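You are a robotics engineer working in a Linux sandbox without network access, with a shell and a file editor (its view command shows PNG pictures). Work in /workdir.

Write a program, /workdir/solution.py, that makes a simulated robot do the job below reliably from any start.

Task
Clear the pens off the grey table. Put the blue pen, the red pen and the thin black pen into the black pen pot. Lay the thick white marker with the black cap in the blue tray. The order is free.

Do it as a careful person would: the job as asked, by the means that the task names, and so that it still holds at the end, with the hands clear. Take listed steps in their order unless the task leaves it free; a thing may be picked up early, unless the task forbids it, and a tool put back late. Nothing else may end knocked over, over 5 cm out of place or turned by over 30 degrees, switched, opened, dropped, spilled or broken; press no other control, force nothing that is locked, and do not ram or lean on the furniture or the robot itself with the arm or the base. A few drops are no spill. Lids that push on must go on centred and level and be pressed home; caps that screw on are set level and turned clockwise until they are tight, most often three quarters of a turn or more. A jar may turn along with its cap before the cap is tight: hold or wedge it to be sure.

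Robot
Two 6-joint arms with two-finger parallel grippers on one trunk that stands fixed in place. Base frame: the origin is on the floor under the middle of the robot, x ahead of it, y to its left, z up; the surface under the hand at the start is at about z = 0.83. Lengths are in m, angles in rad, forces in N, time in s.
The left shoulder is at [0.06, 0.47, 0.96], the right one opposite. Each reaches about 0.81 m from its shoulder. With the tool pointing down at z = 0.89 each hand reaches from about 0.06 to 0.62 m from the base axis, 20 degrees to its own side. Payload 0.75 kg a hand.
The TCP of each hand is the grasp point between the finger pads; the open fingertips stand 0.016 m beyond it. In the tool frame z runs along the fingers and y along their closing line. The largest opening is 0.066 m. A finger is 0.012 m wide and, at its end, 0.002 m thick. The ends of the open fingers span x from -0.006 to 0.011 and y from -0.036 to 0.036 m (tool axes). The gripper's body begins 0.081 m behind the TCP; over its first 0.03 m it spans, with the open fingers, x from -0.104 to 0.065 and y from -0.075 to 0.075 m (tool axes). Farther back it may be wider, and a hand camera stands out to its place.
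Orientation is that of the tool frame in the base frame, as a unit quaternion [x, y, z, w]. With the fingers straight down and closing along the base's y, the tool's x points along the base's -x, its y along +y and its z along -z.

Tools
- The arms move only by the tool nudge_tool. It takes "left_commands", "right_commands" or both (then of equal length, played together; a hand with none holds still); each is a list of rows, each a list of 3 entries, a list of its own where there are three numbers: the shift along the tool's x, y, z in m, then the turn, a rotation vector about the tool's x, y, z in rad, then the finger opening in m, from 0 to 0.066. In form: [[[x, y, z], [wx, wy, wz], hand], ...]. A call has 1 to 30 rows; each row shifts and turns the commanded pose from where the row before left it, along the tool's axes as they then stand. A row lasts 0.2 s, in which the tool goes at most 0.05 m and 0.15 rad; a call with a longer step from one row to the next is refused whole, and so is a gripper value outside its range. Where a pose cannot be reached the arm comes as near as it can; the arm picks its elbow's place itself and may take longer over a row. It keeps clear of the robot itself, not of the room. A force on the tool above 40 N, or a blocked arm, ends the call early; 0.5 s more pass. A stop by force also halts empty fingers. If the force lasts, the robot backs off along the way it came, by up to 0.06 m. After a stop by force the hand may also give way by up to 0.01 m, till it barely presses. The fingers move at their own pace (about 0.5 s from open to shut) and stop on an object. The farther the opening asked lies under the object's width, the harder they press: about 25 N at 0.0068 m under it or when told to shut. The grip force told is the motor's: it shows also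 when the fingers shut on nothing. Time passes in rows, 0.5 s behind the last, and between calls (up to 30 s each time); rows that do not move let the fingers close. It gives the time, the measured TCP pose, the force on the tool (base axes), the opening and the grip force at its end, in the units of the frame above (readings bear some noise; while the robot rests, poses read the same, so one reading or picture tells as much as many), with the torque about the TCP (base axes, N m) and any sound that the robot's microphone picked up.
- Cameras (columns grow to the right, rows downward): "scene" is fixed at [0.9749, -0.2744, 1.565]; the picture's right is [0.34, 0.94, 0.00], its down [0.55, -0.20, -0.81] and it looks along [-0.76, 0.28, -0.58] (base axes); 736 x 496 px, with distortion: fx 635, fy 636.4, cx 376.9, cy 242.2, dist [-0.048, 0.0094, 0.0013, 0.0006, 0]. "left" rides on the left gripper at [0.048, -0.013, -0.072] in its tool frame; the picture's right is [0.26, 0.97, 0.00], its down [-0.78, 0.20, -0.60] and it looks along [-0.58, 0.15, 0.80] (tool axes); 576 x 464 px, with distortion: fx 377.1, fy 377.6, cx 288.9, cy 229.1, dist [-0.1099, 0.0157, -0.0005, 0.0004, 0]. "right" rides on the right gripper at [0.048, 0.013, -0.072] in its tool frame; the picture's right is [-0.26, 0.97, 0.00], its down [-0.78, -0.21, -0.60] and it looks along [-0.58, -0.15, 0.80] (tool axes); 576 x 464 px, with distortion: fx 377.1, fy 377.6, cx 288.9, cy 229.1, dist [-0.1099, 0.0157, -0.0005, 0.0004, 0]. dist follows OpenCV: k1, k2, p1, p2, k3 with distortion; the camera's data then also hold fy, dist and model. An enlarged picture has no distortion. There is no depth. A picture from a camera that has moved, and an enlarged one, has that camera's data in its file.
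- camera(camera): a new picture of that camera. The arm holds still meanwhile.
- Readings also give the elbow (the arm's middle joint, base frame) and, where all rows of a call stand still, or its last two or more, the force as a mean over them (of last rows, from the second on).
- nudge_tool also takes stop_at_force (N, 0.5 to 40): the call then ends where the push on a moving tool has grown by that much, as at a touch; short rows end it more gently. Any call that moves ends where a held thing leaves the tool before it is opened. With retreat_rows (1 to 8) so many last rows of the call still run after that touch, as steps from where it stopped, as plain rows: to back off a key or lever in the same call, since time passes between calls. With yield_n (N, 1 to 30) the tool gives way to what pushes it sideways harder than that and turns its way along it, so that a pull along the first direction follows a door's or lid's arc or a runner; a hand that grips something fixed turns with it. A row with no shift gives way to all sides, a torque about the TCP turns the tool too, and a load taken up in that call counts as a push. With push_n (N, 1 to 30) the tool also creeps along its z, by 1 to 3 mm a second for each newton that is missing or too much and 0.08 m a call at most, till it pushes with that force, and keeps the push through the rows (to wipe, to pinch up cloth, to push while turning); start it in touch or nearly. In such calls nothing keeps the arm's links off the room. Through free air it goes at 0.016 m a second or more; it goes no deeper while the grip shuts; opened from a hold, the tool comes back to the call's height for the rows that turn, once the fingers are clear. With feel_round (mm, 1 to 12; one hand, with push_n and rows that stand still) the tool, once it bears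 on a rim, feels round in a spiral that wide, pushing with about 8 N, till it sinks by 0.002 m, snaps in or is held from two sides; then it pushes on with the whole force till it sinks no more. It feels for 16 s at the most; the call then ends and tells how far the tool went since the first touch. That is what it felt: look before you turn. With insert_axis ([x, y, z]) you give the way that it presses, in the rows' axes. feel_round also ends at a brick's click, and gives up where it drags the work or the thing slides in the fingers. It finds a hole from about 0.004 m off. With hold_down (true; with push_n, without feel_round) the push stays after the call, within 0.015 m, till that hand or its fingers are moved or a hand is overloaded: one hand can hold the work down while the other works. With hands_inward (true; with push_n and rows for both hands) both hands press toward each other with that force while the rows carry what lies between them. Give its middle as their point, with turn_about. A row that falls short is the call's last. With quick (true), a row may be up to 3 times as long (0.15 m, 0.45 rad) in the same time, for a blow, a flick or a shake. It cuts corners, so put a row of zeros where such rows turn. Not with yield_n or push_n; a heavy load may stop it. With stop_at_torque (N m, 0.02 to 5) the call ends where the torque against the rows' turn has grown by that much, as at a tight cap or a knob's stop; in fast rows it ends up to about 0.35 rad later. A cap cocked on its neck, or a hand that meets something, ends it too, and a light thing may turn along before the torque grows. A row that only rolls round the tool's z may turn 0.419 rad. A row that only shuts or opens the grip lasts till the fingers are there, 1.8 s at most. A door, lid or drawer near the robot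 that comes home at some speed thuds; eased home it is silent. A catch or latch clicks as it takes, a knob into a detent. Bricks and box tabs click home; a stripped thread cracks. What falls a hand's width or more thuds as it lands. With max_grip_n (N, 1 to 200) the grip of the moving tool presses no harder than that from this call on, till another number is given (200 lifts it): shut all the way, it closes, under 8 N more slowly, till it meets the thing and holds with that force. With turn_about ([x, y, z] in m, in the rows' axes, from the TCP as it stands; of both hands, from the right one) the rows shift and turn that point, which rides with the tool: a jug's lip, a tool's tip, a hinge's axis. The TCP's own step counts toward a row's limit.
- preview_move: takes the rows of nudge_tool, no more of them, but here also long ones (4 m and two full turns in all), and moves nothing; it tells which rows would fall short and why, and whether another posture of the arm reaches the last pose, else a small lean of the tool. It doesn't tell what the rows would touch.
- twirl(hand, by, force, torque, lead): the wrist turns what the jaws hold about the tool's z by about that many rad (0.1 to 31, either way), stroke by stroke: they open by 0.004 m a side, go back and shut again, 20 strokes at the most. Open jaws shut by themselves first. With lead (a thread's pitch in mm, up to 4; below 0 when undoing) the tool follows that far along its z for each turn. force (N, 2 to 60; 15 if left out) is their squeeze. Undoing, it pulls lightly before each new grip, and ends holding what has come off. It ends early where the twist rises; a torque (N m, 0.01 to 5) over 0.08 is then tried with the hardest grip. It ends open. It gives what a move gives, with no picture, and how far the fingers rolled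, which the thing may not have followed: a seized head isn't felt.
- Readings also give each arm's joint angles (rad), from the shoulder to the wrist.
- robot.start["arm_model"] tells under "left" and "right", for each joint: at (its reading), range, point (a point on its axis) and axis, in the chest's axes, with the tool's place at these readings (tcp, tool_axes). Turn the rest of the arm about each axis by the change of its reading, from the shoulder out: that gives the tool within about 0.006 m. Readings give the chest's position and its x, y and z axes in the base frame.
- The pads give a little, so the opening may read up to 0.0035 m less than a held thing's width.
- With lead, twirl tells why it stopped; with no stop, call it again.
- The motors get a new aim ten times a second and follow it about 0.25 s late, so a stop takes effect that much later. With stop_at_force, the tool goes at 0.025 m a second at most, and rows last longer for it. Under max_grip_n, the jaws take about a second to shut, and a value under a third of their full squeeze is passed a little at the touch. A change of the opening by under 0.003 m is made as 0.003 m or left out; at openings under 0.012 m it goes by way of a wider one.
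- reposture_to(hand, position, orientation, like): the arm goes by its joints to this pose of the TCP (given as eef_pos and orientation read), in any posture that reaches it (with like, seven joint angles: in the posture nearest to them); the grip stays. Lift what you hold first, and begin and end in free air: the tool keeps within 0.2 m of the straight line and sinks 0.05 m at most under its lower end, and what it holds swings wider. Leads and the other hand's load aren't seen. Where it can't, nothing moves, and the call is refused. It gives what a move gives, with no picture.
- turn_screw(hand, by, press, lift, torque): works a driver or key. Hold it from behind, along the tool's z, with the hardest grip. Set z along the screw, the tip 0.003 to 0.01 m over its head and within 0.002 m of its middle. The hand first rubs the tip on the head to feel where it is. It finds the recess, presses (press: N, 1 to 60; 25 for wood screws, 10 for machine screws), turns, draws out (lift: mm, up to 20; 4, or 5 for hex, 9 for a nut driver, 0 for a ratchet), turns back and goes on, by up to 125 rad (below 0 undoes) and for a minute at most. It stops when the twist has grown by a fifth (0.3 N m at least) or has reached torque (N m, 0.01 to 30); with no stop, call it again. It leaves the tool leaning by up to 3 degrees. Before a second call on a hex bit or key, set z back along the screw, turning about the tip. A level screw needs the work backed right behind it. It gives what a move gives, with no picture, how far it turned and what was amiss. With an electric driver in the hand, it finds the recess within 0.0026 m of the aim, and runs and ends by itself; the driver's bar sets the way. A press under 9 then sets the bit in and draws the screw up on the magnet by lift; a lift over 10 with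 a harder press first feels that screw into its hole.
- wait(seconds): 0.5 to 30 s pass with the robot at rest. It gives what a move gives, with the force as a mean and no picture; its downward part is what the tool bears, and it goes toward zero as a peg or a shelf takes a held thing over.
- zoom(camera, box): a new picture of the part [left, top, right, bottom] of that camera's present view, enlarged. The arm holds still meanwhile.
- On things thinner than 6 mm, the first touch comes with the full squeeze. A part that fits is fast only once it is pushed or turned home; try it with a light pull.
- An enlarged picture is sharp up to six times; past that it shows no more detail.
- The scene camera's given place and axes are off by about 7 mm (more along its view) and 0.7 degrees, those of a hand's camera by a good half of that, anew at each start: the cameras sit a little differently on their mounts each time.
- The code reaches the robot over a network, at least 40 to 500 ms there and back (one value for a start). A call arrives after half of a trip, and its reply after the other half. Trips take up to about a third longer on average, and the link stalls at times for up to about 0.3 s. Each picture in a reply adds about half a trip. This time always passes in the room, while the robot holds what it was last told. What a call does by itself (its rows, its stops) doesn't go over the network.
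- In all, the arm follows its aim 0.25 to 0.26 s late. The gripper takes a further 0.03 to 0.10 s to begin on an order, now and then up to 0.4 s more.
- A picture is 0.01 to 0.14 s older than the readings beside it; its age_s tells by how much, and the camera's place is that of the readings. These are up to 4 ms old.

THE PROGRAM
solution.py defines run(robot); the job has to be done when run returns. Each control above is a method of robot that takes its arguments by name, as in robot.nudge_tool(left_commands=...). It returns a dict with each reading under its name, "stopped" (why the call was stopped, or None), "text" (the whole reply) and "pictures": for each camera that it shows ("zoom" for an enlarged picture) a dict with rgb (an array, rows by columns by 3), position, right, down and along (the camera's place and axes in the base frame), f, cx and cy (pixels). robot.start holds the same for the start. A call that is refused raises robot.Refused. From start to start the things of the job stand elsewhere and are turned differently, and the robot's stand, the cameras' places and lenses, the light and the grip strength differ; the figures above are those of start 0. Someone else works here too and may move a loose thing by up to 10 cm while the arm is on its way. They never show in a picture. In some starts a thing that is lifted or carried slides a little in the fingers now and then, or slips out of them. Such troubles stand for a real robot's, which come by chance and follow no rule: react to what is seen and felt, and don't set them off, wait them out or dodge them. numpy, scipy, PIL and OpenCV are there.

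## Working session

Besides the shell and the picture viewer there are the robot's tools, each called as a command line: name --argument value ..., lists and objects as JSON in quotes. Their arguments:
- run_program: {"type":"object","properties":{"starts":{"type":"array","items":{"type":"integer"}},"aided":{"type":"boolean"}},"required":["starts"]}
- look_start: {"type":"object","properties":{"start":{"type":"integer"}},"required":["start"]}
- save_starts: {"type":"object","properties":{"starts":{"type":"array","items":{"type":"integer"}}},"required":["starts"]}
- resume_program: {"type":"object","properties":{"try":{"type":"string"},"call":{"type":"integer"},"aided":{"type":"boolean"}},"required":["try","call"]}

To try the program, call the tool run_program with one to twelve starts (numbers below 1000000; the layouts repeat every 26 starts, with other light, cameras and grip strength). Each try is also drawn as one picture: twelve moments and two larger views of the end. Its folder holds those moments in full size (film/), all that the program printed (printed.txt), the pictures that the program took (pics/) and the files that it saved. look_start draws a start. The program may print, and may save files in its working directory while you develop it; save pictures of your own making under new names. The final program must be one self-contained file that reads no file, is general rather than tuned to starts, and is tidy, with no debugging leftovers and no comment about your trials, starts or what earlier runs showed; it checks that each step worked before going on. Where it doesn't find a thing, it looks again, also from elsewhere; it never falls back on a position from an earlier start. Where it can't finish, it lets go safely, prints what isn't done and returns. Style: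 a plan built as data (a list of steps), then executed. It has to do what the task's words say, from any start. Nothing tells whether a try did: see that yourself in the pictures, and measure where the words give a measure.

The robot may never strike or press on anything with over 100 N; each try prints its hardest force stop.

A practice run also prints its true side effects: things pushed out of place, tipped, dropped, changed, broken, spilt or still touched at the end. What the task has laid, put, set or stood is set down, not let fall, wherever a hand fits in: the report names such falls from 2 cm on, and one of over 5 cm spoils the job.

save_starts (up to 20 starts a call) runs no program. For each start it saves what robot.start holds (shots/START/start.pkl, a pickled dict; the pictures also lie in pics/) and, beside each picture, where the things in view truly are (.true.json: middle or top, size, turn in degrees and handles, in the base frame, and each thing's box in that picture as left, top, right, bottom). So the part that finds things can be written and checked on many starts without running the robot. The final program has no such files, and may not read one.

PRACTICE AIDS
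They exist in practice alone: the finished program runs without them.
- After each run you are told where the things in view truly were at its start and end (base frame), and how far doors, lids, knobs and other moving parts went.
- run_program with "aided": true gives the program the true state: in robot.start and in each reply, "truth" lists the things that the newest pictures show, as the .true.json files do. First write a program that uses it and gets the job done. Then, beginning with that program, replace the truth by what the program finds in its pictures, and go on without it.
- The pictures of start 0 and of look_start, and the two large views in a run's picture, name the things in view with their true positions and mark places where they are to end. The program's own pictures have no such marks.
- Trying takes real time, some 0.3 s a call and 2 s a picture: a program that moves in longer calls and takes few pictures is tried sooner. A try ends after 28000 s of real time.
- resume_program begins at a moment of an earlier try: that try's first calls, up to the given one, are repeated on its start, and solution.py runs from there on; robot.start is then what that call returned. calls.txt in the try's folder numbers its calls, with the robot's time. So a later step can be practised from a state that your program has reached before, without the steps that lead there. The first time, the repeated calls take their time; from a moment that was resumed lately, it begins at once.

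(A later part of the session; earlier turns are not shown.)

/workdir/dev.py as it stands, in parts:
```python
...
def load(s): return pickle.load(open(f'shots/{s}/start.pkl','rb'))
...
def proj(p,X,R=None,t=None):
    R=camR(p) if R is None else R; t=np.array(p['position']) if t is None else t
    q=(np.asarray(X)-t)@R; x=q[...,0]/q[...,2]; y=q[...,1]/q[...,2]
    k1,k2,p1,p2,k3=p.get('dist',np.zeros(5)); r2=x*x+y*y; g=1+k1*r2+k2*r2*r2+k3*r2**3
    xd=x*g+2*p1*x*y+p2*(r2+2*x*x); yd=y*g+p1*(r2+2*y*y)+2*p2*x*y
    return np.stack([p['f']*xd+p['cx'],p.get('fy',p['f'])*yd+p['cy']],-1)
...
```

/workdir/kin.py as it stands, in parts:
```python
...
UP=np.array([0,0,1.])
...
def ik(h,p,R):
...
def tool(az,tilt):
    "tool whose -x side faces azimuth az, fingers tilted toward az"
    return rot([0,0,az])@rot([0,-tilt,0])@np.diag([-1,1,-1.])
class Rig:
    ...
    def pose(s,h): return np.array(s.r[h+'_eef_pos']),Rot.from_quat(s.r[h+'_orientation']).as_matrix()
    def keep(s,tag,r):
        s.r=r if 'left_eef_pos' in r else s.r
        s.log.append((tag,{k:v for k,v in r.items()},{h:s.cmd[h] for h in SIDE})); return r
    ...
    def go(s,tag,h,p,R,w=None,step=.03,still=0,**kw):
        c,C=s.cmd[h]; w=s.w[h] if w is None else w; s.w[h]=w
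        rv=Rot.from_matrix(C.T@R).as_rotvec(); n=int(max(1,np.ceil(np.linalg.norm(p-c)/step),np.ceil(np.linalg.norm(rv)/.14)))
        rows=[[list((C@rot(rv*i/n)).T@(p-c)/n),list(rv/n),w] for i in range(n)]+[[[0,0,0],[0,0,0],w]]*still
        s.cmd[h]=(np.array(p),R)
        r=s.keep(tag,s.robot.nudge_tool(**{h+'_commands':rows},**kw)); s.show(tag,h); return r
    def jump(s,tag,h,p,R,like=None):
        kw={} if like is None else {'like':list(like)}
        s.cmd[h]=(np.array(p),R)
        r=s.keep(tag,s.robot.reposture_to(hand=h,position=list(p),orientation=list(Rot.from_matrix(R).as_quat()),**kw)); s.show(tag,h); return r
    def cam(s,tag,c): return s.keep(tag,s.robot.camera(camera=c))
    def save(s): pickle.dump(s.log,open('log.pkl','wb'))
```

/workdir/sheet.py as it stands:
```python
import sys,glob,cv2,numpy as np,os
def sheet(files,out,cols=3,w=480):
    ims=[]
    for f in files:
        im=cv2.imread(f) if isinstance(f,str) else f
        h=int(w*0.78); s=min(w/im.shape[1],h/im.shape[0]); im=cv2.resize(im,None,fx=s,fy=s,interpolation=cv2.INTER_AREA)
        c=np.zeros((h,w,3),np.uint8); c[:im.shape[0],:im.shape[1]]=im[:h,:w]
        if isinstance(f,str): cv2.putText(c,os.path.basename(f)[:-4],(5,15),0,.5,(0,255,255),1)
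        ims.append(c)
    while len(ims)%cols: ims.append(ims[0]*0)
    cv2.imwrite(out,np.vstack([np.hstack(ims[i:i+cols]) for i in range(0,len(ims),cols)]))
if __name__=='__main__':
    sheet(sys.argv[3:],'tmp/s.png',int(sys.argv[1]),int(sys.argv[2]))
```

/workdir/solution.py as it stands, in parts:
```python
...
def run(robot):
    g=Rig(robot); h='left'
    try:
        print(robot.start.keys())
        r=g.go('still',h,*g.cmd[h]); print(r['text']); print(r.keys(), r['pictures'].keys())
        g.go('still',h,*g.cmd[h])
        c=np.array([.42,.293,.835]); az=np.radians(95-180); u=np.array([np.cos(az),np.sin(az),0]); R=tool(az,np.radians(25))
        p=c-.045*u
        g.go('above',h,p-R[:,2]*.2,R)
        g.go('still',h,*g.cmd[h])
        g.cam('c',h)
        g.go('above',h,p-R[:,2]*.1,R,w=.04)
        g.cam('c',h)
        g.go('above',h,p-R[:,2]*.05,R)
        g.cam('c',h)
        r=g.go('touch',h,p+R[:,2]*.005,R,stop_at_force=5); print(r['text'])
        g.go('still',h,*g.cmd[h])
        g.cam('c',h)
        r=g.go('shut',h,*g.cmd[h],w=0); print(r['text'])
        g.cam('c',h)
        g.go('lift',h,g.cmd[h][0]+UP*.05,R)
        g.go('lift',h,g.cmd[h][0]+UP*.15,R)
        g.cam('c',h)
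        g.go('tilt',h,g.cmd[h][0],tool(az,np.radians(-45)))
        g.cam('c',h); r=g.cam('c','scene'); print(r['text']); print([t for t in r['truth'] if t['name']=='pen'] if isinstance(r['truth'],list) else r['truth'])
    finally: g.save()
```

View /workdir/tmp/s.png

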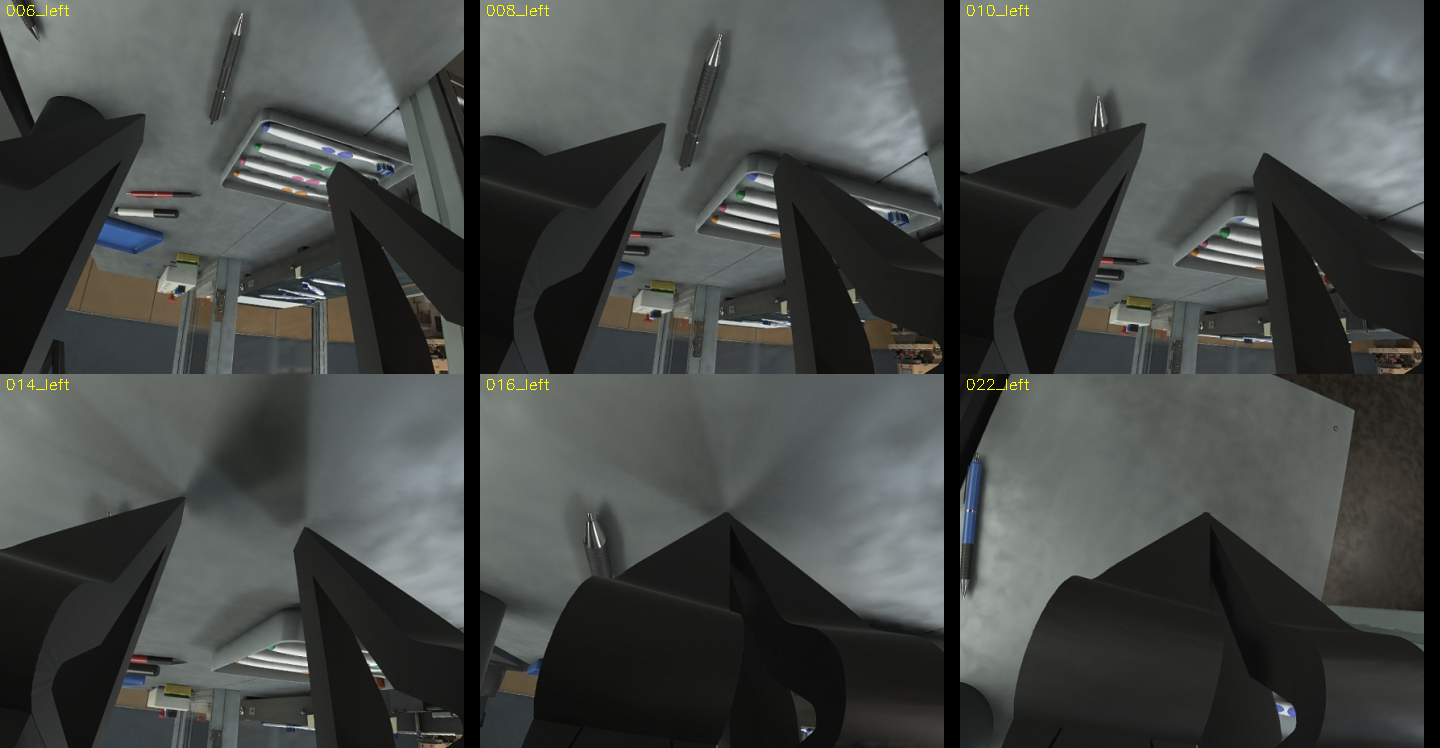

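```bash
cd /workdir; cat >> kin.py <<'E'
def pens(r): return [t for t in r['truth'] if t['name']=='pen']
def near(ts,c): return min(ts,key=lambda t:np.linalg.norm(np.array(t['centre'])-c))
def settle(g,h,p,R,n=2):
    for i in range(n):
        m,M=g.pose(h)
        if np.linalg.norm(m-p)<.002: break
        g.go('settle',h,g.cmd[h][0]+p-m,R)
def pick(g,h,c,az,a=25,off=.045):
    for back in (.1,.05,.03,.03):
        t=near([t for t in g.cam('c','scene')['truth'] if t['name'] in('pen','marker pen')],c); c=np.array(t['centre'])
        y=np.radians(t['yaw']); az=y if np.cos(y-az)>0 else y+np.pi
        u=np.array([np.cos(az),np.sin(az),0]); R=tool(az,np.radians(a)); p=c-off*u-R[:,2]*.011
        g.go('above',h,p+UP*back,R,w=.04); settle(g,h,p+UP*back,R); g.cam('above',h)
    r=g.go('touch',h,g.cmd[h][0]-UP*.045,R,stop_at_force=5)
    if r['stopped']: g.cmd[h]=(np.r_[g.cmd[h][0][:2],g.pose(h)[0][2]],R)
    g.cam('down',h)
    g.go('shut',h,*g.cmd[h],w=0); g.cam('shut',h)
    g.go('lift',h,g.cmd[h][0]+UP*.2,R); g.cam('lift',h)
    return az
def report(g,h,tag):
    r=g.cam(tag,'scene'); p,R=g.pose(h); t=near(pens(r),p); c=np.array(t['centre'])
    print('   PEN',tag,'in tool',np.round(R.T@(c-p)*1000,1),t)
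E
cat > e2.py <<'E'
def run(robot):
    g=Rig(robot); h='left'
    try:
        r=g.keep('z',robot.zoom(camera='scene',box=[300,340,470,430])); print({k:v for k,v in r['pictures']['zoom'].items() if k!='rgb'},r['pictures']['zoom']['rgb'].shape,r.keys())
        g.keep('z',robot.zoom(camera='scene',box=[440,230,650,380]))
        print(robot.preview_move(left_commands=[[[0,0,.05],[0,0,0],.066]])['text'])
        az=pick(g,h,np.array([.42,.293,.835]),np.radians(-85))
        report(g,h,'lifted')
        pot=np.array(near([t for t in g.cam('c','scene')['truth'] if t['name']=='pen pot'],np.zeros(3))['centre'])
        # observer
        Ro=tool(np.radians(80),np.radians(30)); g.go('obs','right',pot+UP*.06-Ro[:,2]*.25,Ro); g.cam('obs','right')
        p=g.cmd[h][0].copy(); p[2]=1.08
        for A,th in((-20,45),(-80,45)):
            R=tool(np.radians(A+180),np.radians(-th)); qs=ik(h,p,R); print(np.round(qs,2))
            g.jump('jump',h,p,R); report(g,h,'jump'); g.cam('held',h)
        q=np.r_[pot[:2],1.075]+np.array([np.cos(np.radians(A)),np.sin(np.radians(A)),0])*.04
        g.go('hover',h,q,R); settle(g,h,q,R); report(g,h,'hover'); g.cam('hover','right'); g.cam('hover',h)
        g.keep('z',robot.zoom(camera='scene',box=[380,100,640,330]))
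    finally: g.save()
E
cat kin.py e2.py > solution.py
```

```text
(no output)
```

run_program --starts '[0]' --aided true

```text
start 0: the program ran to its end; ended at 39 s after 44 calls; force stops 0; side effects: none; picture: runs/004_start0/film.png
truly, at the start (base frame, m): pen middle [0.224, 0.343, 0.835], turned -75.0 degrees; pen pot middle [0.263, 0.16, 0.878], turned 178.0 degrees; pen middle [0.42, 0.293, 0.835], turned 95.0 degrees; pen middle [0.394, -0.003, 0.835], turned 26.0 degrees; marker pen middle [0.371, -0.1, 0.839], turned 25.0 degrees; blue tray top [0.312, -0.311, 0.832], turned 163.0 degrees; blue tray middle [0.312, -0.311, 0.841], turned 163.0 degrees; blank pink-grip toothbrush middle [0.572, 0.171, 0.843], turned 0.0 degrees; blank green-grip toothbrush middle [0.577, 0.209, 0.843], turned 0.0 degrees; blank orange-grip toothbrush middle [0.575, 0.133, 0.843], turned -1.0 degrees; blank toothbrush middle [0.572, 0.247, 0.843], turned -1.0 degrees; grey tray middle [0.575, 0.19, 0.841], turned -90.0 degrees
truly, at the end (base frame, m): pen middle [0.224, 0.343, 0.835], turned -75.0 degrees; pen pot middle [0.263, 0.16, 0.878], turned 178.0 degrees; pen middle [0.42, 0.293, 0.835], turned 95.0 degrees; pen middle [0.394, -0.003, 0.835], turned 26.0 degrees; marker pen middle [0.371, -0.1, 0.839], turned 25.0 degrees; blue tray top [0.312, -0.311, 0.832], turned 163.0 degrees; blank orange-grip toothbrush middle [0.575, 0.133, 0.843], turned -1.0 degrees; blank pink-grip toothbrush middle [0.572, 0.171, 0.843], turned 0.0 degrees; grey tray middle [0.575, 0.19, 0.841], turned -90.0 degrees; blank green-grip toothbrush middle [0.577, 0.209, 0.843], turned 0.0 degrees; blank toothbrush middle [0.572, 0.247, 0.843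], turned -1.0 degrees
89 -1.73] None
settle     t16.0 p[0.4176 0.342  0.8774] err[-0.8 -3.9  2.4] rot[-0.5 -0.1 -0. ] F[-7.2, -0.7, 0.7] w0.04 g0.2 q[ 0.12  0.2   0.    2.04  0.57  0.89 -1.73] None
touch      t17.8 p[0.4178 0.3424 0.8711] err[-0.6 -3.5 41.1] rot[-0.4  0.4  0. ] F[2.2, -0.8, -4.9] w0.04 g0.1 q[ 0.12  0.21  0.    2.04  0.58  0.88 -1.73] stopped in row 1 (left hand): the force on the tool changed by as much as was asked; the commanded pose now lies on the row's line, as far along as the tool got
shut       t19.3 p[0.4165 0.3426 0.8716] err[-1.9 -3.3  0.5] rot[-0.6  0.9 -0.1] F[-6.8, -0.2, -5.0] w0.0 g19.4 q[ 0.12  0.21  0.    2.04  0.57  0.9  -1.73] None
lift       t21.7 p[0.4188 0.3449 1.0628] err[ 0.4 -1.  -8.3] rot[-0.4  1.7 -0.1] F[0.2, -0.9, -8.1] w0.0 g19.9 q[ 0.11  0.    0.    1.63  0.44  1.46 -1.4 ] None
   PEN lifted in tool [ 50.4   3.8 228.1] {'name': 'pen', 'centre': [0.42, 0.293, 0.835], 'size': [0.142, 0.012, 0.01], 'yaw': 95.0, 'tilt': 0, 'foot_top_z': [0.83, 0.84]}
obs        t25.9 p[0.2381 0.0323 1.1573] err[-3.2 -4.6  2.8] rot[-0.4 -0.  -0.4] F[-8.9, -19.8, -11.3] w0.066 g0.1 q[ 1.19  0.34  0.    0.87  0.09  1.43 -0.18] None
[[ 0.32 -0.39  0.    2.09  0.03  0.66  3.1 ]
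 [ 0.32 -0.39  0.    2.09 -3.11 -0.66 -0.04]]
jump       t30.4 p[0.421  0.3479 1.0698] err[  2.6   2.  -10.2] rot[ 0.6  1.7 -0.5] F[12.1, -4.5, 6.2] w0.0 g20.0 q[ 0.31 -0.37  0.    2.09  0.06  0.66  3.06] None
   PEN jump in tool [-147.4   51.5  183.8] {'name': 'pen', 'centre': [0.42, 0.293, 0.835], 'size': [0.142, 0.012, 0.01], 'yaw': 95.0, 'tilt': 0, 'foot_top_z': [0.83, 0.84]}
[[-0.05 -0.08  0.    1.79  0.8   1.38  1.56]
 [-0.05 -0.08  0.    1.79 -2.35 -1.38 -1.58]]
jump       t33.1 p[0.4166 0.3461 1.0734] err[-1.8  0.2 -6.6] rot[0.4 0.8 0.3] F[-12.2, -2.1, -6.3] w0.0 g19.4 q[-0.04 -0.07  0.    1.8   0.79  1.37  1.56] None
   PEN jump in tool [-129.5    3.2  207.1] {'name': 'pen', 'centre': [0.42, 0.293, 0.835], 'size': [0.142, 0.012, 0.01], 'yaw': 95.0, 'tilt': 0, 'foot_top_z': [0.83, 0.84]}
hover      t36.4 p[0.2673 0.1244 1.0699] err[-2.6  3.8 -5.1] rot[ 0.7  0.8 -0. ] F[-6.7, 9.3, -5.3] w0.0 g19.6 q[ 0.84 -0.25  0.    2.    0.55  0.79  2.32] None
settle     t37.4 p[0.2711 0.1196 1.0747] err[-1.5  2.8 -5.4] rot[0.5 0.3 0.2] F[-7.8, 8.3, -7.6] w0.0 g19.4 q[ 0.85 -0.24  0.    1.97  0.54  0.79  2.33] None
   PEN hover in tool [ -66.1 -100.2  270.5] {'name': 'pen', 'centre': [0.394, -0.003, 0.835], 'size': [0.142, 0.012, 0.01], 'yaw': 26.0, 'tilt': 0, 'foot_top_z': [0.83, 0.84]}
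```

```bash
cd /workdir; head -12 runs/004_start0/printed.txt | cut -c1-500; ls runs/004_start0/pics/*.png | xargs -n1 basename | tr '\n' ' '; python3 sheet.py 2 700 $(ls runs/004_start0/pics/*zoom.png) $(ls runs/004_start0/pics/*right.png | tail -1)
```

```text
{'position': array([ 0.9749, -0.2744,  1.565 ]), 'right': array([0.3427, 0.9395, 0.    ]), 'down': array([ 0.5491, -0.2003, -0.8114]), 'along': array([-0.7623,  0.278 , -0.5845]), 'f': 2736.6, 'cx': 333.0, 'cy': -366.2, 'age_s': 0.095} (499, 736, 3) dict_keys(['stopped', 'text', '4.31 times; it has an f, cx and cy of its own', 'truth', 'pictures'])
every row is in reach
above      t4.2 p[0.4143 0.3396 0.9486] err[-1.4 -2.9  3.6] rot[-0.5 -0.6  0. ] F[-4.5, -0.2, 1.6] w0.04 g0.1 q[ 0.13  0.06  0.    1.95  0.5   1.08 -1.58] None
settle     t5.2 p[0.4156 0.3429 0.9455] err[-1.4 -2.4  4.2] rot[-0.7 -0.4 -0.1] F[-1.4, 0.0, 5.2] w0.04 g0.1 q[ 0.12  0.06  0.    1.95  0.5   1.08 -1.6 ] None
above      t7.1 p[0.4178 0.3407 0.9007] err[ 2.1 -1.8  5.7] rot[-0.5 -0.3 -0.1] F[2.6, 1.3, 6.5] w0.04 g0.1 q[ 0.12  0.15  0.    2.01  0.54  0.95 -1.68] None
settle     t8.1 p[0.4148 0.3405 0.8948] err[ 1.3 -3.7  5.6] rot[-0.6 -0.3 -0.5] F[2.5, -0.4, 6.0] w0.04 g0.0 q[ 0.12  0.15  0.    2.03  0.55  0.93 -1.7 ] None
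settle     t9.0 p[0.4153 0.3434 0.8932] err[ 0.9 -2.8  3.8] rot[-0.5 -0.3 -0.3] F[-1.3, 0.2, 4.0] w0.04 g0.1 q[ 0.12  0.16  0.    2.03  0.55  0.93 -1.7 ] None
above      t10.6 p[0.4179 0.3407 0.8808] err[ 2.2 -1.8  5.8] rot[-0.6 -0.4 -0.1] F[2.7, 0.0, 6.3] w0.04 g0.2 q[ 0.12  0.19  0.    2.04  0.57  0.9  -1.72] None
settle     t11.5 p[0.4153 0.3406 0.8742] err[ 1.9 -3.6  5.1] rot[-0.6 -0.6 -0.4] F[3.2, -0.6, 7.1] w0.04 g0.1 q[ 0.13  0.19  0.    2.06  0.58  0.87 -1.74] None
settle     t12.5 p[0.4157 0.3422 0.8736] err[ 1.9 -3.9  3.7] rot[-0.6 -0.5 -0.2] F[3.8, -2.3, 3.4] w0.04 g0.0 q[ 0.12  0.19  0.    2.06  0.58  0.87 -1.74] None
above      t14.1 p[0.413  0.3412 0.8736] err[-2.7 -1.3 -1.4] rot[-0.5  0.3  0.1] F[-8.8, 0.4, -3.4] w0.04 g0.0 q[ 0.12  0.19  0.    2.06  0.58  0.88 -1.73] None
settle     t15.1 p[0.4156 0.3403 0.8763] err[-2.7 -3.4 -0. ] rot[-0.5  0.2 -0.2] F[-11.5, 0.4, -2.4] w0.04 g0.0 q[ 0.13  0.19  0.    2.05  0.57  0.89 -1.73] None
000_left.png 000_right.png 000_scene.png 001_zoom.png 002_zoom.png 004_scene.png 007_left.png 008_scene.png 012_left.png 013_scene.png 017_left.png 018_scene.png 022_left.png 024_left.png 027_left.png 029_left.png 030_scene.png 031_scene.png 033_right.png 036_scene.png 037_left.png 039_scene.png 040_left.png 043_scene.png 044_right.png 045_left.png 046_zoom.png 
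```

View /workdir/tmp/s.png

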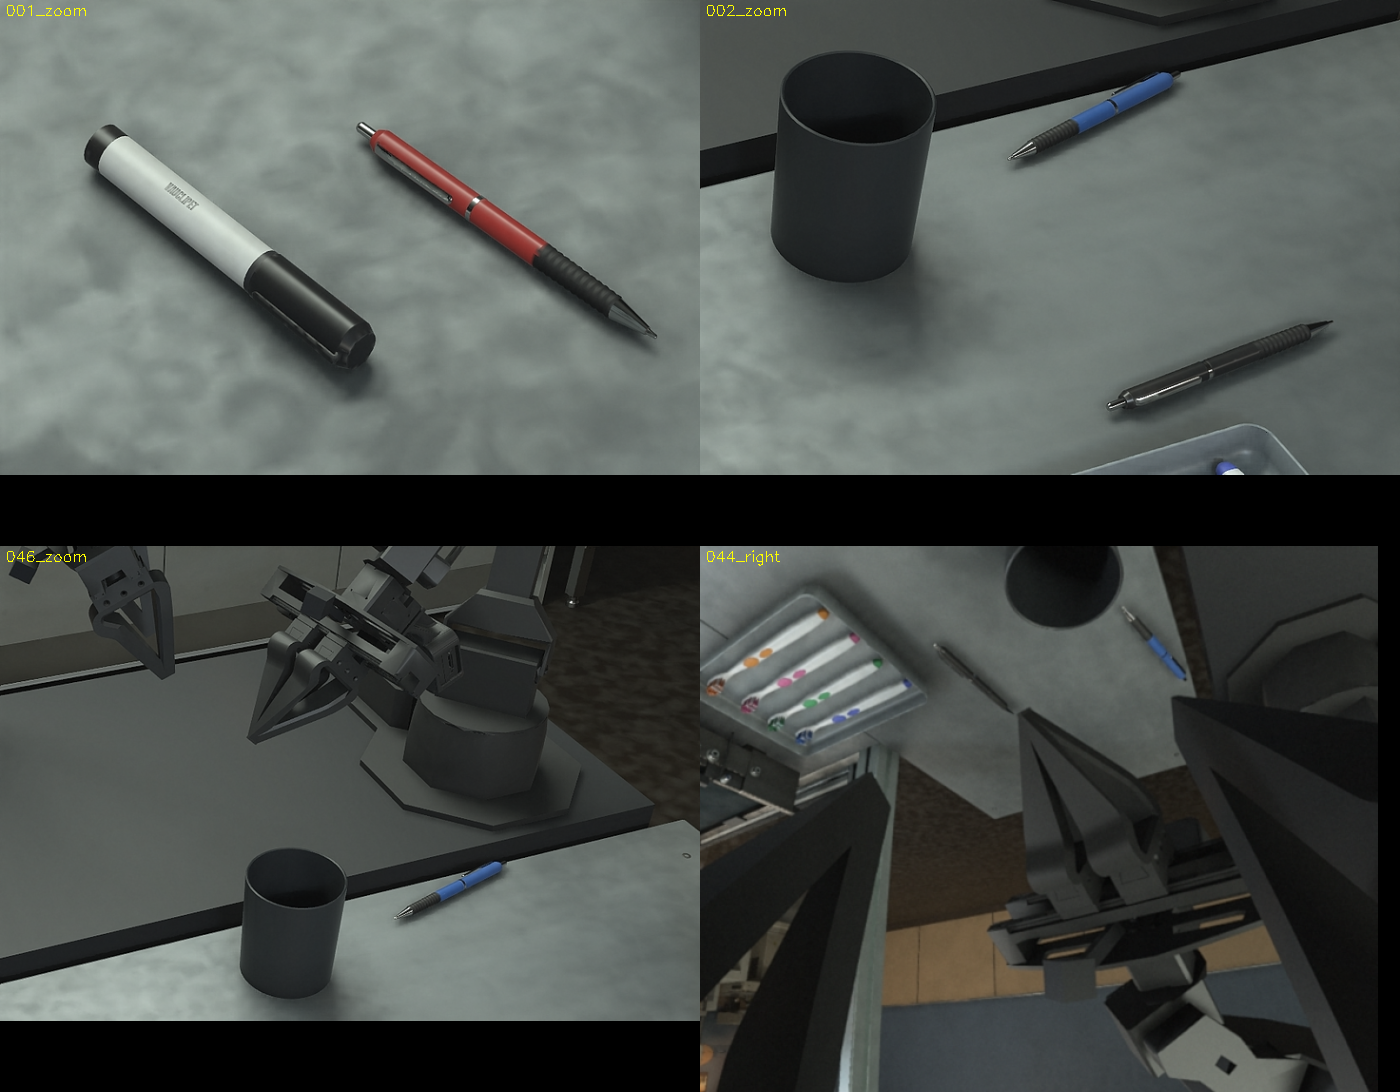

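```bash
cd /workdir; python3 - <<'E'
s=open('kin.py').read()
s=s.replace("""    r=g.go('touch',h,g.cmd[h][0]-UP*.045,R,stop_at_force=5)
    if r['stopped']: g.cmd[h]=(np.r_[g.cmd[h][0][:2],g.pose(h)[0][2]],R)
""","""    g.go('touch',h,g.cmd[h][0]-UP*.018,R)
    for i in range(12):
        z=g.pose(h)[0][2]; g.go('touch',h,g.cmd[h][0]-UP*.004,R)
        if g.pose(h)[0][2]-g.cmd[h][0][2]>.014: break
""").replace("(.1,.05,.03,.03)","(.1,.05,.03)")
open('kin.py','w').write(s)
E
cat > e2.py <<'E'
def run(robot):
    g=Rig(robot); h='left'
    try:
        az=pick(g,h,np.array([.42,.293,.835]),np.radians(-85))
        report(g,h,'lifted')
        pot=np.array(near([t for t in g.cam('c','scene')['truth'] if t['name']=='pen pot'],np.zeros(3))['centre'])
        Ro=tool(np.radians(80),np.radians(15)); g.go('obs','right',pot+UP*.03-Ro[:,2]*.23-[0,.08,0],Ro); g.cam('obs','right')
        p=g.cmd[h][0].copy(); p[2]=1.08
        for A,th in((-20,45),(-80,45)):
            R=tool(np.radians(A+180),np.radians(-th)); qs=ik(h,p,R)
            g.jump('jump',h,p,R); report(g,h,'jump'); g.cam('held',h)
        e=np.array([np.cos(np.radians(A)),np.sin(np.radians(A)),0])
        q=np.r_[pot[:2],1.065]+e*.04
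        g.go('hover',h,q,R); settle(g,h,q,R); report(g,h,'hover'); g.cam('hover','right'); g.cam('hover',h)
        g.keep('z',robot.zoom(camera='scene',box=[380,130,640,330]))
        q=np.r_[pot[:2],.96]+e*.02
        g.go('in',h,q+UP*.05+e*.01,R); g.go('in',h,q,R); settle(g,h,q,R); report(g,h,'in'); g.cam('in','right')
        g.go('open',h,*g.cmd[h],w=.03); report(g,h,'open'); g.cam('in','right')
        g.go('back',h,g.cmd[h][0]-R[:,2]*.12,R); report(g,h,'back'); g.cam('in','right');g.cam('in','left')
    finally: g.save()
E
cat kin.py e2.py > solution.py
```

```text
(no output)
```

run_program --starts '[0]' --aided true

```text
start 0: the program crashed; ended at 25 s after 28 calls; force stops 1, the hardest at 55 N; side effects: pen is still touched; picture: runs/005_start0/film.png
truly, at the start (base frame, m): pen middle [0.224, 0.343, 0.835], turned -75.0 degrees; pen pot middle [0.263, 0.16, 0.878], turned 178.0 degrees; pen middle [0.42, 0.293, 0.835], turned 95.0 degrees; pen middle [0.394, -0.003, 0.835], turned 26.0 degrees; marker pen middle [0.371, -0.1, 0.839], turned 25.0 degrees; blue tray top [0.312, -0.311, 0.832], turned 163.0 degrees; blue tray middle [0.312, -0.311, 0.841], turned 163.0 degrees; blank pink-grip toothbrush middle [0.572, 0.171, 0.843], turned 0.0 degrees; blank green-grip toothbrush middle [0.577, 0.209, 0.843], turned 0.0 degrees; blank orange-grip toothbrush middle [0.575, 0.133, 0.843], turned -1.0 degrees; blank toothbrush middle [0.572, 0.247, 0.843], turned -1.0 degrees; grey tray middle [0.575, 0.19, 0.841], turned -90.0 degrees
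truly, at the end (base frame, m): pen middle [0.224, 0.343, 0.835], turned -75.0 degrees; pen pot middle [0.263, 0.16, 0.878], turned 178.0 degrees; pen middle [0.414, 0.292, 1.027], turned 92.0 degrees; pen middle [0.394, -0.003, 0.835], turned 26.0 degrees; marker pen middle [0.371, -0.1, 0.839], turned 25.0 degrees; blue tray top [0.312, -0.311, 0.832], turned 163.0 degrees; blank toothbrush middle [0.572, 0.247, 0.843], turned -1.0 degrees; blank green-grip toothbrush middle [0.577, 0.209, 0.843], turned 0.0 degrees; grey tray middle [0.575, 0.19, 0.841], turned -90.0 degrees; blank pink-grip toothbrush middle [0.572, 0.171, 0.843], turned 0.0 degrees; blank orange-grip toothbrush middle [0.575, 0.133, 0.843], turned -1.0 degrees; blue tray middle [0.312, -0.311, 0.841], turned 163.0 degrees
9] err[ 2.6 -3.7  5.1] rot[-0.7 -0.5 -0.3] F[2.1, 0.4, 6.7] w0.04 g0.0 q[ 0.12  0.24  0.    2.08  0.62  0.82 -1.8 ] None
touch      t13.1 p[0.4157 0.3412 0.8499] err[ 2.2 -3.6  6.1] rot[-0.6 -0.7 -0.4] F[3.0, 0.4, 6.1] w0.04 g0.0 q[ 0.12  0.25  0.    2.08  0.62  0.81 -1.8 ] None
touch      t14.1 p[0.4159 0.3415 0.8493] err[ 2.4 -3.3  9.5] rot[-0.9 -0.7 -0.3] F[-0.4, 2.7, 14.1] w0.0407 g1.7 q[ 0.12  0.25  0.    2.08  0.63  0.81 -1.81] None
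touch      t15.0 p[0.4164 0.3416 0.8493] err[ 2.9 -3.2 13.5] rot[-1.  -0.8 -0.2] F[-3.7, 4.5, 23.4] w0.0414 g3.9 q[ 0.12  0.25  0.    2.08  0.64  0.8  -1.82] None
touch      t15.9 p[0.4167 0.3417 0.8492] err[ 3.2 -3.1 17.4] rot[-1.2 -1.  -0.1] F[-7.4, 6.8, 30.4] w0.0422 g5.3 q[ 0.12  0.25  0.    2.08  0.64  0.8  -1.83] None
shut       t17.3 p[0.4149 0.3426 0.8497] err[ 1.4 -2.2 17.9] rot[-1.4 -1.7  0.3] F[-4.0, 2.7, 2.7] w0.039 g0.1 q[ 0.11  0.24  0.    2.1   0.66  0.79 -1.84] stopped in row 1 (left hand): the force on the tool passed its limit at 55 N (the readings are from after the stop); the commanded pose is now the measured one
lift       t19.9 p[0.4106 0.3455 1.0375] err[-2.9  0.7  5.7] rot[-1.3  0.8  0. ] F[0.9, -1.4, -9.1] w0.0078 g24.6 q[ 0.1  -0.03  0.    1.75  0.46  1.37 -1.46] None
   PEN lifted in tool [-42.5  -1.1  34.9] {'name': 'pen', 'centre': [0.414, 0.292, 1.025], 'size': [0.142, 0.012, 0.01], 'yaw': 92.0, 'tilt': 4, 'foot_top_z': [1.02, 1.031]}
obs        t23.9 p[0.2531 0.0183 1.1338] err[ 0.4 -3.1  3.6] rot[-0.1 -0.2 -0.4] F[-10.7, -23.8, -16.1] w0.066 g0.1 q[ 1.18  0.57  0.    0.48  0.05  1.83 -0.2 ] None
Traceback (most recent call last):
  File "solution.py", line 84, in run
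    g.jump('jump',h,p,R); report(g,h,'jump'); g.cam('held',h)
    ~~~~~~^^^^^^^^^^^^^^
  File "solution.py", line 47, in jump
    r=s.keep(tag,s.robot.reposture_to(hand=h,position=list(p),orientation=list(Rot.from_matrix(R).as_quat()),**kw)); s.show(tag,h); return r
                 ~~~~~~~~~~~~~~~~~~~~^^^^^^^^^^^^^^^^^^^^^^^^^^^^^^^^^^^^^^^^^^^^^^^^^^^^^^^^^^^^^^^^^^^^^^^^^^^^^
Refused: it found no way there; nothing moved
```

```bash
cd /workdir; cat > ortho.py <<'E'
from dev import *
def ortho(p,z=.83,res=.003,x0=0.,x1=.9,y0=-.85,y1=.7,R=None,t=None):
    xs=np.arange(x1,x0,-res); ys=np.arange(y1,y0,-res); X,Y=np.meshgrid(xs,ys,indexing='ij')
    uv=proj(p,np.stack([X,Y,X*0+z],-1),R,t).astype(np.float32)
    return cv2.remap(p['rgb'][:,:,::-1].copy(),uv[...,0],uv[...,1],cv2.INTER_LINEAR)
if __name__=='__main__':
    ims=[]
    for s in (2,3,4,7,15,18,19,22):
        p=load(s)['pictures']['scene']; im=ortho(p,res=.0025)
        im=np.clip(im*1.3,0,255).astype(np.uint8)
        for x in np.arange(.1,.9,.1): cv2.line(im,(0,int((.9-x)/.0025)),(12,int((.9-x)/.0025)),(0,255,255)); cv2.putText(im,f'{x:.1f}',(14,int((.9-x)/.0025)+4),0,.35,(0,255,255))
        for y in np.arange(-.8,.7,.2): cv2.line(im,(int((.7-y)/.0025),0),(int((.7-y)/.0025),12),(0,255,255)); cv2.putText(im,f'{y:.1f}',(int((.7-y)/.0025)-10,24),0,.35,(0,255,255))
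        cv2.putText(im,str(s),(560,350),0,.8,(0,255,255),2); ims.append(im)
    cv2.imwrite('tmp/s.png',np.vstack([np.hstack(ims[i:i+2]) for i in range(0,8,2)]))
E
python3 ortho.py
```

```text
(no output)
```

View /workdir/tmp/s.png

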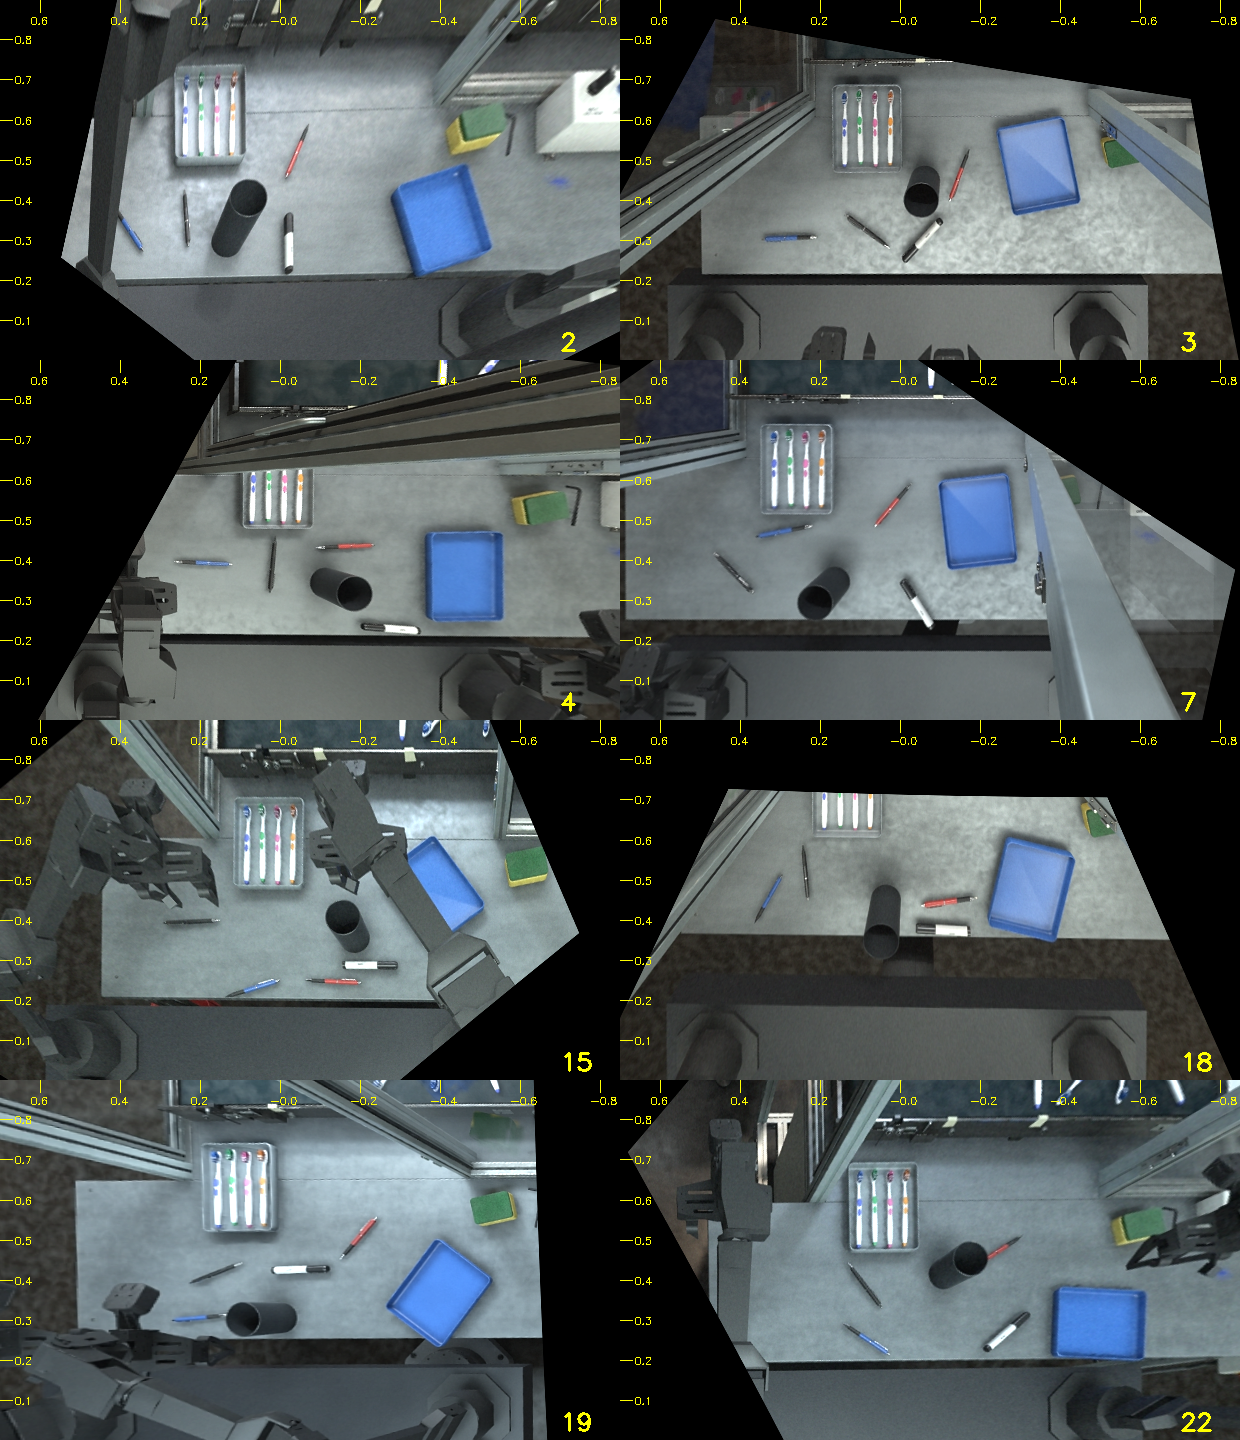

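```bash
cd /workdir; mkdir -p src; cat > src/a_base.py <<'E'
"""Put the three pens into the pen pot and lay the marker in the blue tray."""
from dataclasses import dataclass
from itertools import product

import cv2
import numpy as np
from scipy.ndimage import map_coordinates
from scipy.optimize import least_squares, minimize
from scipy.spatial.transform import Rotation

# ---------------------------------------------------------------- dimensions (m)

TABLE_Z = 0.83
POT_RADIUS, POT_HEIGHT, POT_FLOOR = 0.039, 0.095, 0.005
TRAY_LENGTH, TRAY_WIDTH, TRAY_HEIGHT, TRAY_FLOOR = 0.215, 0.17, 0.022, 0.002
PEN_LENGTH, PEN_RADIUS = 0.142, 0.005
MARKER_LENGTH, MARKER_RADIUS = 0.135, 0.009
FULL_OPENING = 0.066
UP = np.array([0.0, 0.0, 1.0])


def spin(vector):
    return cv2.Rodrigues(np.asarray(vector, float))[0]


def spin_of(matrix):
    return Rotation.from_matrix(matrix).as_rotvec()


def heading(angle):
    return np.array([np.cos(angle), np.sin(angle), 0.0])


def bearing(vector):
    return np.arctan2(vector[1], vector[0])


def length(vector):
    return float(np.linalg.norm(vector))


def unit(vector):
    return vector / length(vector)


def at_height(point, z):
    return np.array([point[0], point[1], z])


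class Trouble(Exception):
    """A step did not go as it should."""

E
cat > src/b_arm.py <<'E'

# ---------------------------------------------------------------- arm geometry

SHOULDER = {"left": np.array([0.06, 0.47, 0.96]), "right": np.array([0.06, -0.47, 0.96])}
UPPER_ARM, FOREARM, HAND = np.array([0.06, 0.0, 0.3]), 0.3, 0.2
LONGEST_REACH = 0.596
WRIST_TO_TOOL = np.array([[0.0, 0.0, 1.0], [0.0, 1.0, 0.0], [-1.0, 0.0, 0.0]])
# Waist, shoulder, elbow, forearm roll, wrist bend and hand roll. The wrist stays bent to
# one side, so that no path between two postures crosses its singularity.
JOINT_LOW = np.array([-2.0, -1.7, 0.1, -2.6, 0.3, -2.92])
JOINT_HIGH = np.array([2.0, 1.17, 2.95, 2.6, 2.1, 2.92])
# Balls (x, y, z, radius) in the tool frame; a finger's y counts from its pad.
FINGER_BALLS = np.array([[0.002, 0.001, 0.009, 0.007], [0.002, 0.008, -0.015, 0.014],
                         [0.0, 0.018, -0.048, 0.024], [0.0, 0.018, -0.075, 0.025]])
BODY_BALLS = np.array([[0.0, -0.055, -0.1, 0.025], [0.0, 0.0, -0.1, 0.03], [0.0, 0.055, -0.1, 0.025],
                       [0.048, 0.0, -0.088, 0.024], [-0.045, 0.0, -0.108, 0.03],
                       [-0.08, 0.0, -0.108, 0.032], [0.0, 0.0, -0.15, 0.04], [0.0, 0.0, -0.2, 0.045]])


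def tool_axes(azimuth, tilt):
    """The tool with its camera facing the azimuth and its fingers tilted from down toward it."""
    return spin(UP * azimuth) @ spin([0, -tilt, 0]) @ np.diag([-1.0, 1.0, -1.0])


def forward(side, joints):
    """TCP, tool axes and elbow of a posture."""
    waist, shoulder, elbow, roll, bend, twist = joints
    plane = spin(UP * waist)
    elbow_at = SHOULDER[side] + plane @ spin([0, shoulder, 0]) @ UPPER_ARM
    forearm = plane @ spin([0, shoulder + elbow - np.pi / 2, 0])
    axes = forearm @ spin([roll, 0, 0]) @ spin([0, bend, 0]) @ spin([twist, 0, 0]) @ WRIST_TO_TOOL
    return elbow_at + FOREARM * forearm[:, 0] + HAND * axes[:, 2], axes, elbow_at


def inverse(side, tcp, axes, slack=0.0):
    """The posture for a pose, or None if it lies beyond the limits."""
    wrist = tcp - HAND * axes[:, 2] - SHOULDER[side]
    span, upper = length(wrist), length(UPPER_ARM)
    if not 0.12 < span <= LONGEST_REACH + min(slack, 0.009):
        return None
    rise = np.arcsin(wrist[2] / span)
    at_shoulder = np.arccos((upper ** 2 + span ** 2 - FOREARM ** 2) / (2 * upper * span))
    at_wrist = np.arccos((FOREARM ** 2 + span ** 2 - upper ** 2) / (2 * FOREARM * span))
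    shoulder = np.arctan2(UPPER_ARM[2], UPPER_ARM[0]) - rise - at_shoulder
    pitch = at_wrist - rise
    rest = (spin(UP * bearing(wrist)) @ spin([0, pitch, 0])).T @ axes @ WRIST_TO_TOOL.T
    joints = np.array([bearing(wrist), shoulder, pitch - shoulder + np.pi / 2,
                       np.arctan2(rest[1, 0], -rest[2, 0]), np.arccos(np.clip(rest[0, 0], -1, 1)),
                       np.arctan2(rest[0, 1], rest[0, 2])])
    inside = (joints >= JOINT_LOW - slack) & (joints <= JOINT_HIGH + slack)
    return joints if inside.all() else None


def strain(side, tcp, axes):
    """How near a pose is to the arm's limits: 0 at ease, infinite out of reach."""
    joints = inverse(side, tcp, axes)
    if joints is None:
        return np.inf
    spare = np.minimum(joints - JOINT_LOW, JOINT_HIGH - joints)[3:]
    reach = LONGEST_REACH - length(tcp - HAND * axes[:, 2] - SHOULDER[side])
    return np.sum(np.maximum(0, 1 - spare / 0.35) ** 2) + max(0, 1 - reach / 0.05) ** 2


def hand_balls(tcp, axes, opening, load=None):
    """Balls that cover the hand, with those of what it holds."""
    fingers = FINGER_BALLS + [0, opening / 2, 0, 0]
    balls = np.vstack([fingers, fingers * [1, -1, 1, 1], BODY_BALLS] + ([] if load is None else [load]))
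    return np.column_stack([tcp + balls[:, :3] @ axes.T, balls[:, 3]])


def arm_balls(side, joints, opening, load=None):
    tcp, axes, elbow = forward(side, joints)
    wrist = tcp - HAND * axes[:, 2]
    links = [[*(a + (b - a) * share), 0.045] for a, b in ((SHOULDER[side], elbow), (elbow, wrist))
             for share in (0.2, 0.4, 0.6, 0.8, 1.0)]
    return np.vstack([hand_balls(tcp, axes, opening, load), links])


def gap_to_cylinder(balls, centre, radius, top):
    across = np.linalg.norm(balls[:, :2] - centre[:2], axis=1) - radius
    above = balls[:, 2] - top
    outside = np.hypot(np.maximum(across, 0), np.maximum(above, 0))
    return np.min(outside + np.minimum(np.maximum(across, above), 0) - balls[:, 3])


def gap_between(balls, others):
    apart = np.linalg.norm(balls[:, None, :3] - others[None, :, :3], axis=2)
    return np.min(apart - balls[:, None, 3] - others[None, :, 3])

E
cat > feas.py <<'E'
exec(open('src/a_base.py').read()+open('src/b_arm.py').read())
import json,pickle
def layout(s):
    T={}
    for k in (s,s+26):
      try:
        for c in ('scene','left','right'):
          for t in json.load(open(f'shots/{k}/pics/000_{c}.true.json'))['things']:
            if 'yaw' in t: T[(t['name'],tuple(np.round(t.get('centre',t.get('top'))[:2],3)))]=t
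      except FileNotFoundError: pass
    return list(T.values())
if __name__=='__main__':
  rng=np.random.default_rng(0); r=np.radians
  bad=0;n=0
  for s in range(26):
    L=layout(s); pot0=np.array([t for t in L if t['name']=='pen pot'][0]['centre']); out=''
    for t in L:
        if t['name']!='pen': continue
        for trial in range(8):
          c=np.array(t['centre']); pot=pot0.copy()
          if trial: 
              if trial%2: c=c+heading(rng.uniform(0,6.3))*.1
              else: pot=pot+heading(rng.uniform(0,6.3))*.1
          if np.hypot(*(c-pot)[:2])<.11 and trial: continue
          best=(np.inf,)
          for h,e,a,b in product(SHOULDER,(0,np.pi),(35,25,15,42),(0,10,-10,20,-20)):
            az=r(t['yaw'])+e; R=spin(heading(az)*r(b))@tool_axes(az,r(a)); p=c-.043*heading(az)-R@[.005,0,.012]
            k=strain(h,p,R)+.3*strain(h,p-R[:,2]*.1,R)+abs(a-35)/20+abs(b)/10
            if not k<best[0]: continue
            g=min(gap_to_cylinder(hand_balls(p-R[:,2]*d,R,.04),pot,.04,.925) for d in(0,.05,.1))
            k+=max(0,1-g/.03)**2*3
            bi=(np.inf,)
            for o,l in product((-75,-60,-45,-30,-15,15,30,45,60,75),(8,0,-10,-20)):
                A=bearing(pot-SHOULDER[h])+r(o); Q=tool_axes(A+np.pi,-r(90-a-l))
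                ki=max(strain(h,at_height(pot,z)+heading(A)*.114*np.sin(r(l))-Q@[.005,0,.012],Q) for z in(.95,1.07))+abs(l-8)/20
                if ki<bi[0]: bi=(ki,o,l)
            if k+bi[0]<best[0]: best=(k+bi[0],h,a,b,round(g*1000),*bi[1:])
          if trial==0: out+=f' | {best[0]:.1f} {best[1:]}'
          else: n+=1; bad+=best[0]>1e9
    print(s,out)
  print(bad,n)
E
time python3 feas.py
```

```text
0  | 0.0 ('left', 35, 0, 166, -75, 8) | 0.0 ('left', 35, 0, 168, -75, 8) | 0.6 ('right', 35, 0, 95, -30, 0)
1  | 0.0 ('left', 35, 0, 54, -75, 8) | 0.0 ('left', 35, 0, 178, -75, 8) | 0.3 ('right', 35, 0, 196, -15, 8)
2  | 0.0 ('left', 35, 0, 79, -75, 8) | 0.3 ('left', 35, 0, 82, -75, 8) | 0.0 ('left', 35, 0, 55, -75, 8)
3  | 0.3 ('left', 35, 0, 341, -15, 8) | 0.3 ('left', 35, 0, 124, -15, 8) | 2.1 ('right', 15, -10, 48, -60, 8)
4  | 0.1 ('left', 35, 0, 283, -30, 8) | 0.0 ('right', 35, 0, 41, -75, 8) | 0.0 ('right', 35, 0, 68, -75, 8)
5  | 0.1 ('left', 35, 0, 166, -60, 8) | 0.0 ('left', 35, 0, 118, -60, 8) | 1.1 ('right', 25, 0, 128, -15, 8)
6  | 1.1 ('left', 15, 0, 248, -60, 8) | 0.1 ('left', 35, 0, 164, -30, 8) | 0.0 ('right', 35, 0, 91, -45, 8)
7  | 0.0 ('left', 35, 0, 134, -75, 8) | 0.0 ('left', 35, 0, 64, -75, 8) | 0.5 ('left', 25, 0, 39, -75, 8)
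8  | 2.6 ('left', 15, 10, 88, -75, 8) | 1.1 ('left', 15, 0, 150, -75, 8) | 0.6 ('left', 35, 0, 17, -75, 8)
9  | 0.0 ('left', 35, 0, 107, -75, 8) | 0.0 ('left', 35, 0, 142, -75, 8) | 0.1 ('left', 35, 0, 77, -75, 8)
10  | 0.0 ('left', 35, 0, 78, -45, 8) | 0.0 ('left', 35, 0, 35, -45, 8) | 0.0 ('left', 35, 0, 65, -45, 8)
11  | 0.0 ('left', 35, 0, 239, -60, 8) | 0.0 ('left', 35, 0, 161, -60, 8) | 0.0 ('right', 35, 0, 159, -60, 8)
12  | 0.0 ('left', 35, 0, 132, -75, 8) | 0.0 ('left', 35, 0, 126, -75, 8) | 0.0 ('right', 35, 0, 184, -30, 8)
13  | 0.0 ('left', 35, 0, 164, -60, 8) | 0.1 ('left', 35, 0, 176, -60, 8) | 0.0 ('right', 35, 0, 203, -60, 8)
14  | 0.0 ('left', 35, 0, 222, -75, 8) | 0.0 ('left', 35, 0, 143, -75, 8) | 0.0 ('right', 35, 0, 46, -30, 8)
15  | 0.0 ('right', 35, 0, 53, -75, 8) | 0.9 ('left', 35, 0, 381, 15, 0) | 1.1 ('left', 35, 0, 77, 15, 0)
16  | 1.3 ('left', 15, 0, 178, -75, 8) | 0.0 ('left', 35, 0, 194, -75, 8) | 0.1 ('right', 35, 0, 106, -30, 8)
17  | 1.0 ('right', 25, 0, 21, -30, 8) | 0.0 ('left', 35, 0, 98, -45, 8) | 0.1 ('left', 35, 0, 71, -45, 8)
18  | 1.1 ('left', 15, 0, 226, -60, 8) | 0.1 ('left', 35, 0, 74, -45, 8) | 0.3 ('right', 35, 0, 139, -15, 8)
19  | 0.0 ('left', 35, 0, 178, -60, 8) | 0.3 ('left', 35, 0, 155, -60, 8) | 0.0 ('right', 35, 0, 44, -60, 8)
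20  | 0.0 ('left', 35, 0, 194, -30, 8) | 0.0 ('left', 35, 0, 231, -30, 8) | 0.8 ('right', 35, 0, 57, -15, 0)
21  | 0.1 ('left', 35, 0, 338, -15, 8) | 0.1 ('left', 35, 0, 94, -15, 8) | 0.1 ('left', 35, 0, 44, -15, 8)
22  | 0.5 ('right', 25, 0, 126, -75, 8) | 0.0 ('right', 35, 0, 57, -75, 8) | 0.0 ('right', 35, 0, 129, -75, 8)
23  | 0.0 ('left', 35, 0, 193, -75, 8) | 0.0 ('left', 35, 0, 172, -75, 8) | 0.1 ('right', 35, 0, 68, -15, 8)
24  | 0.0 ('left', 35, 0, 297, -45, 8) | 0.3 ('left', 35, 0, 125, -45, 8) | 0.1 ('right', 35, 0, 65, -30, 8)
25  | 1.0 ('left', 15, 0, 85, -60, 8) | 0.0 ('left', 35, 0, 222, -45, 8) | 0.0 ('right', 35, 0, 156, -75, 8)
0 488
real	0m17.461s
user	0m17.447s
sys	0m0.068s
```

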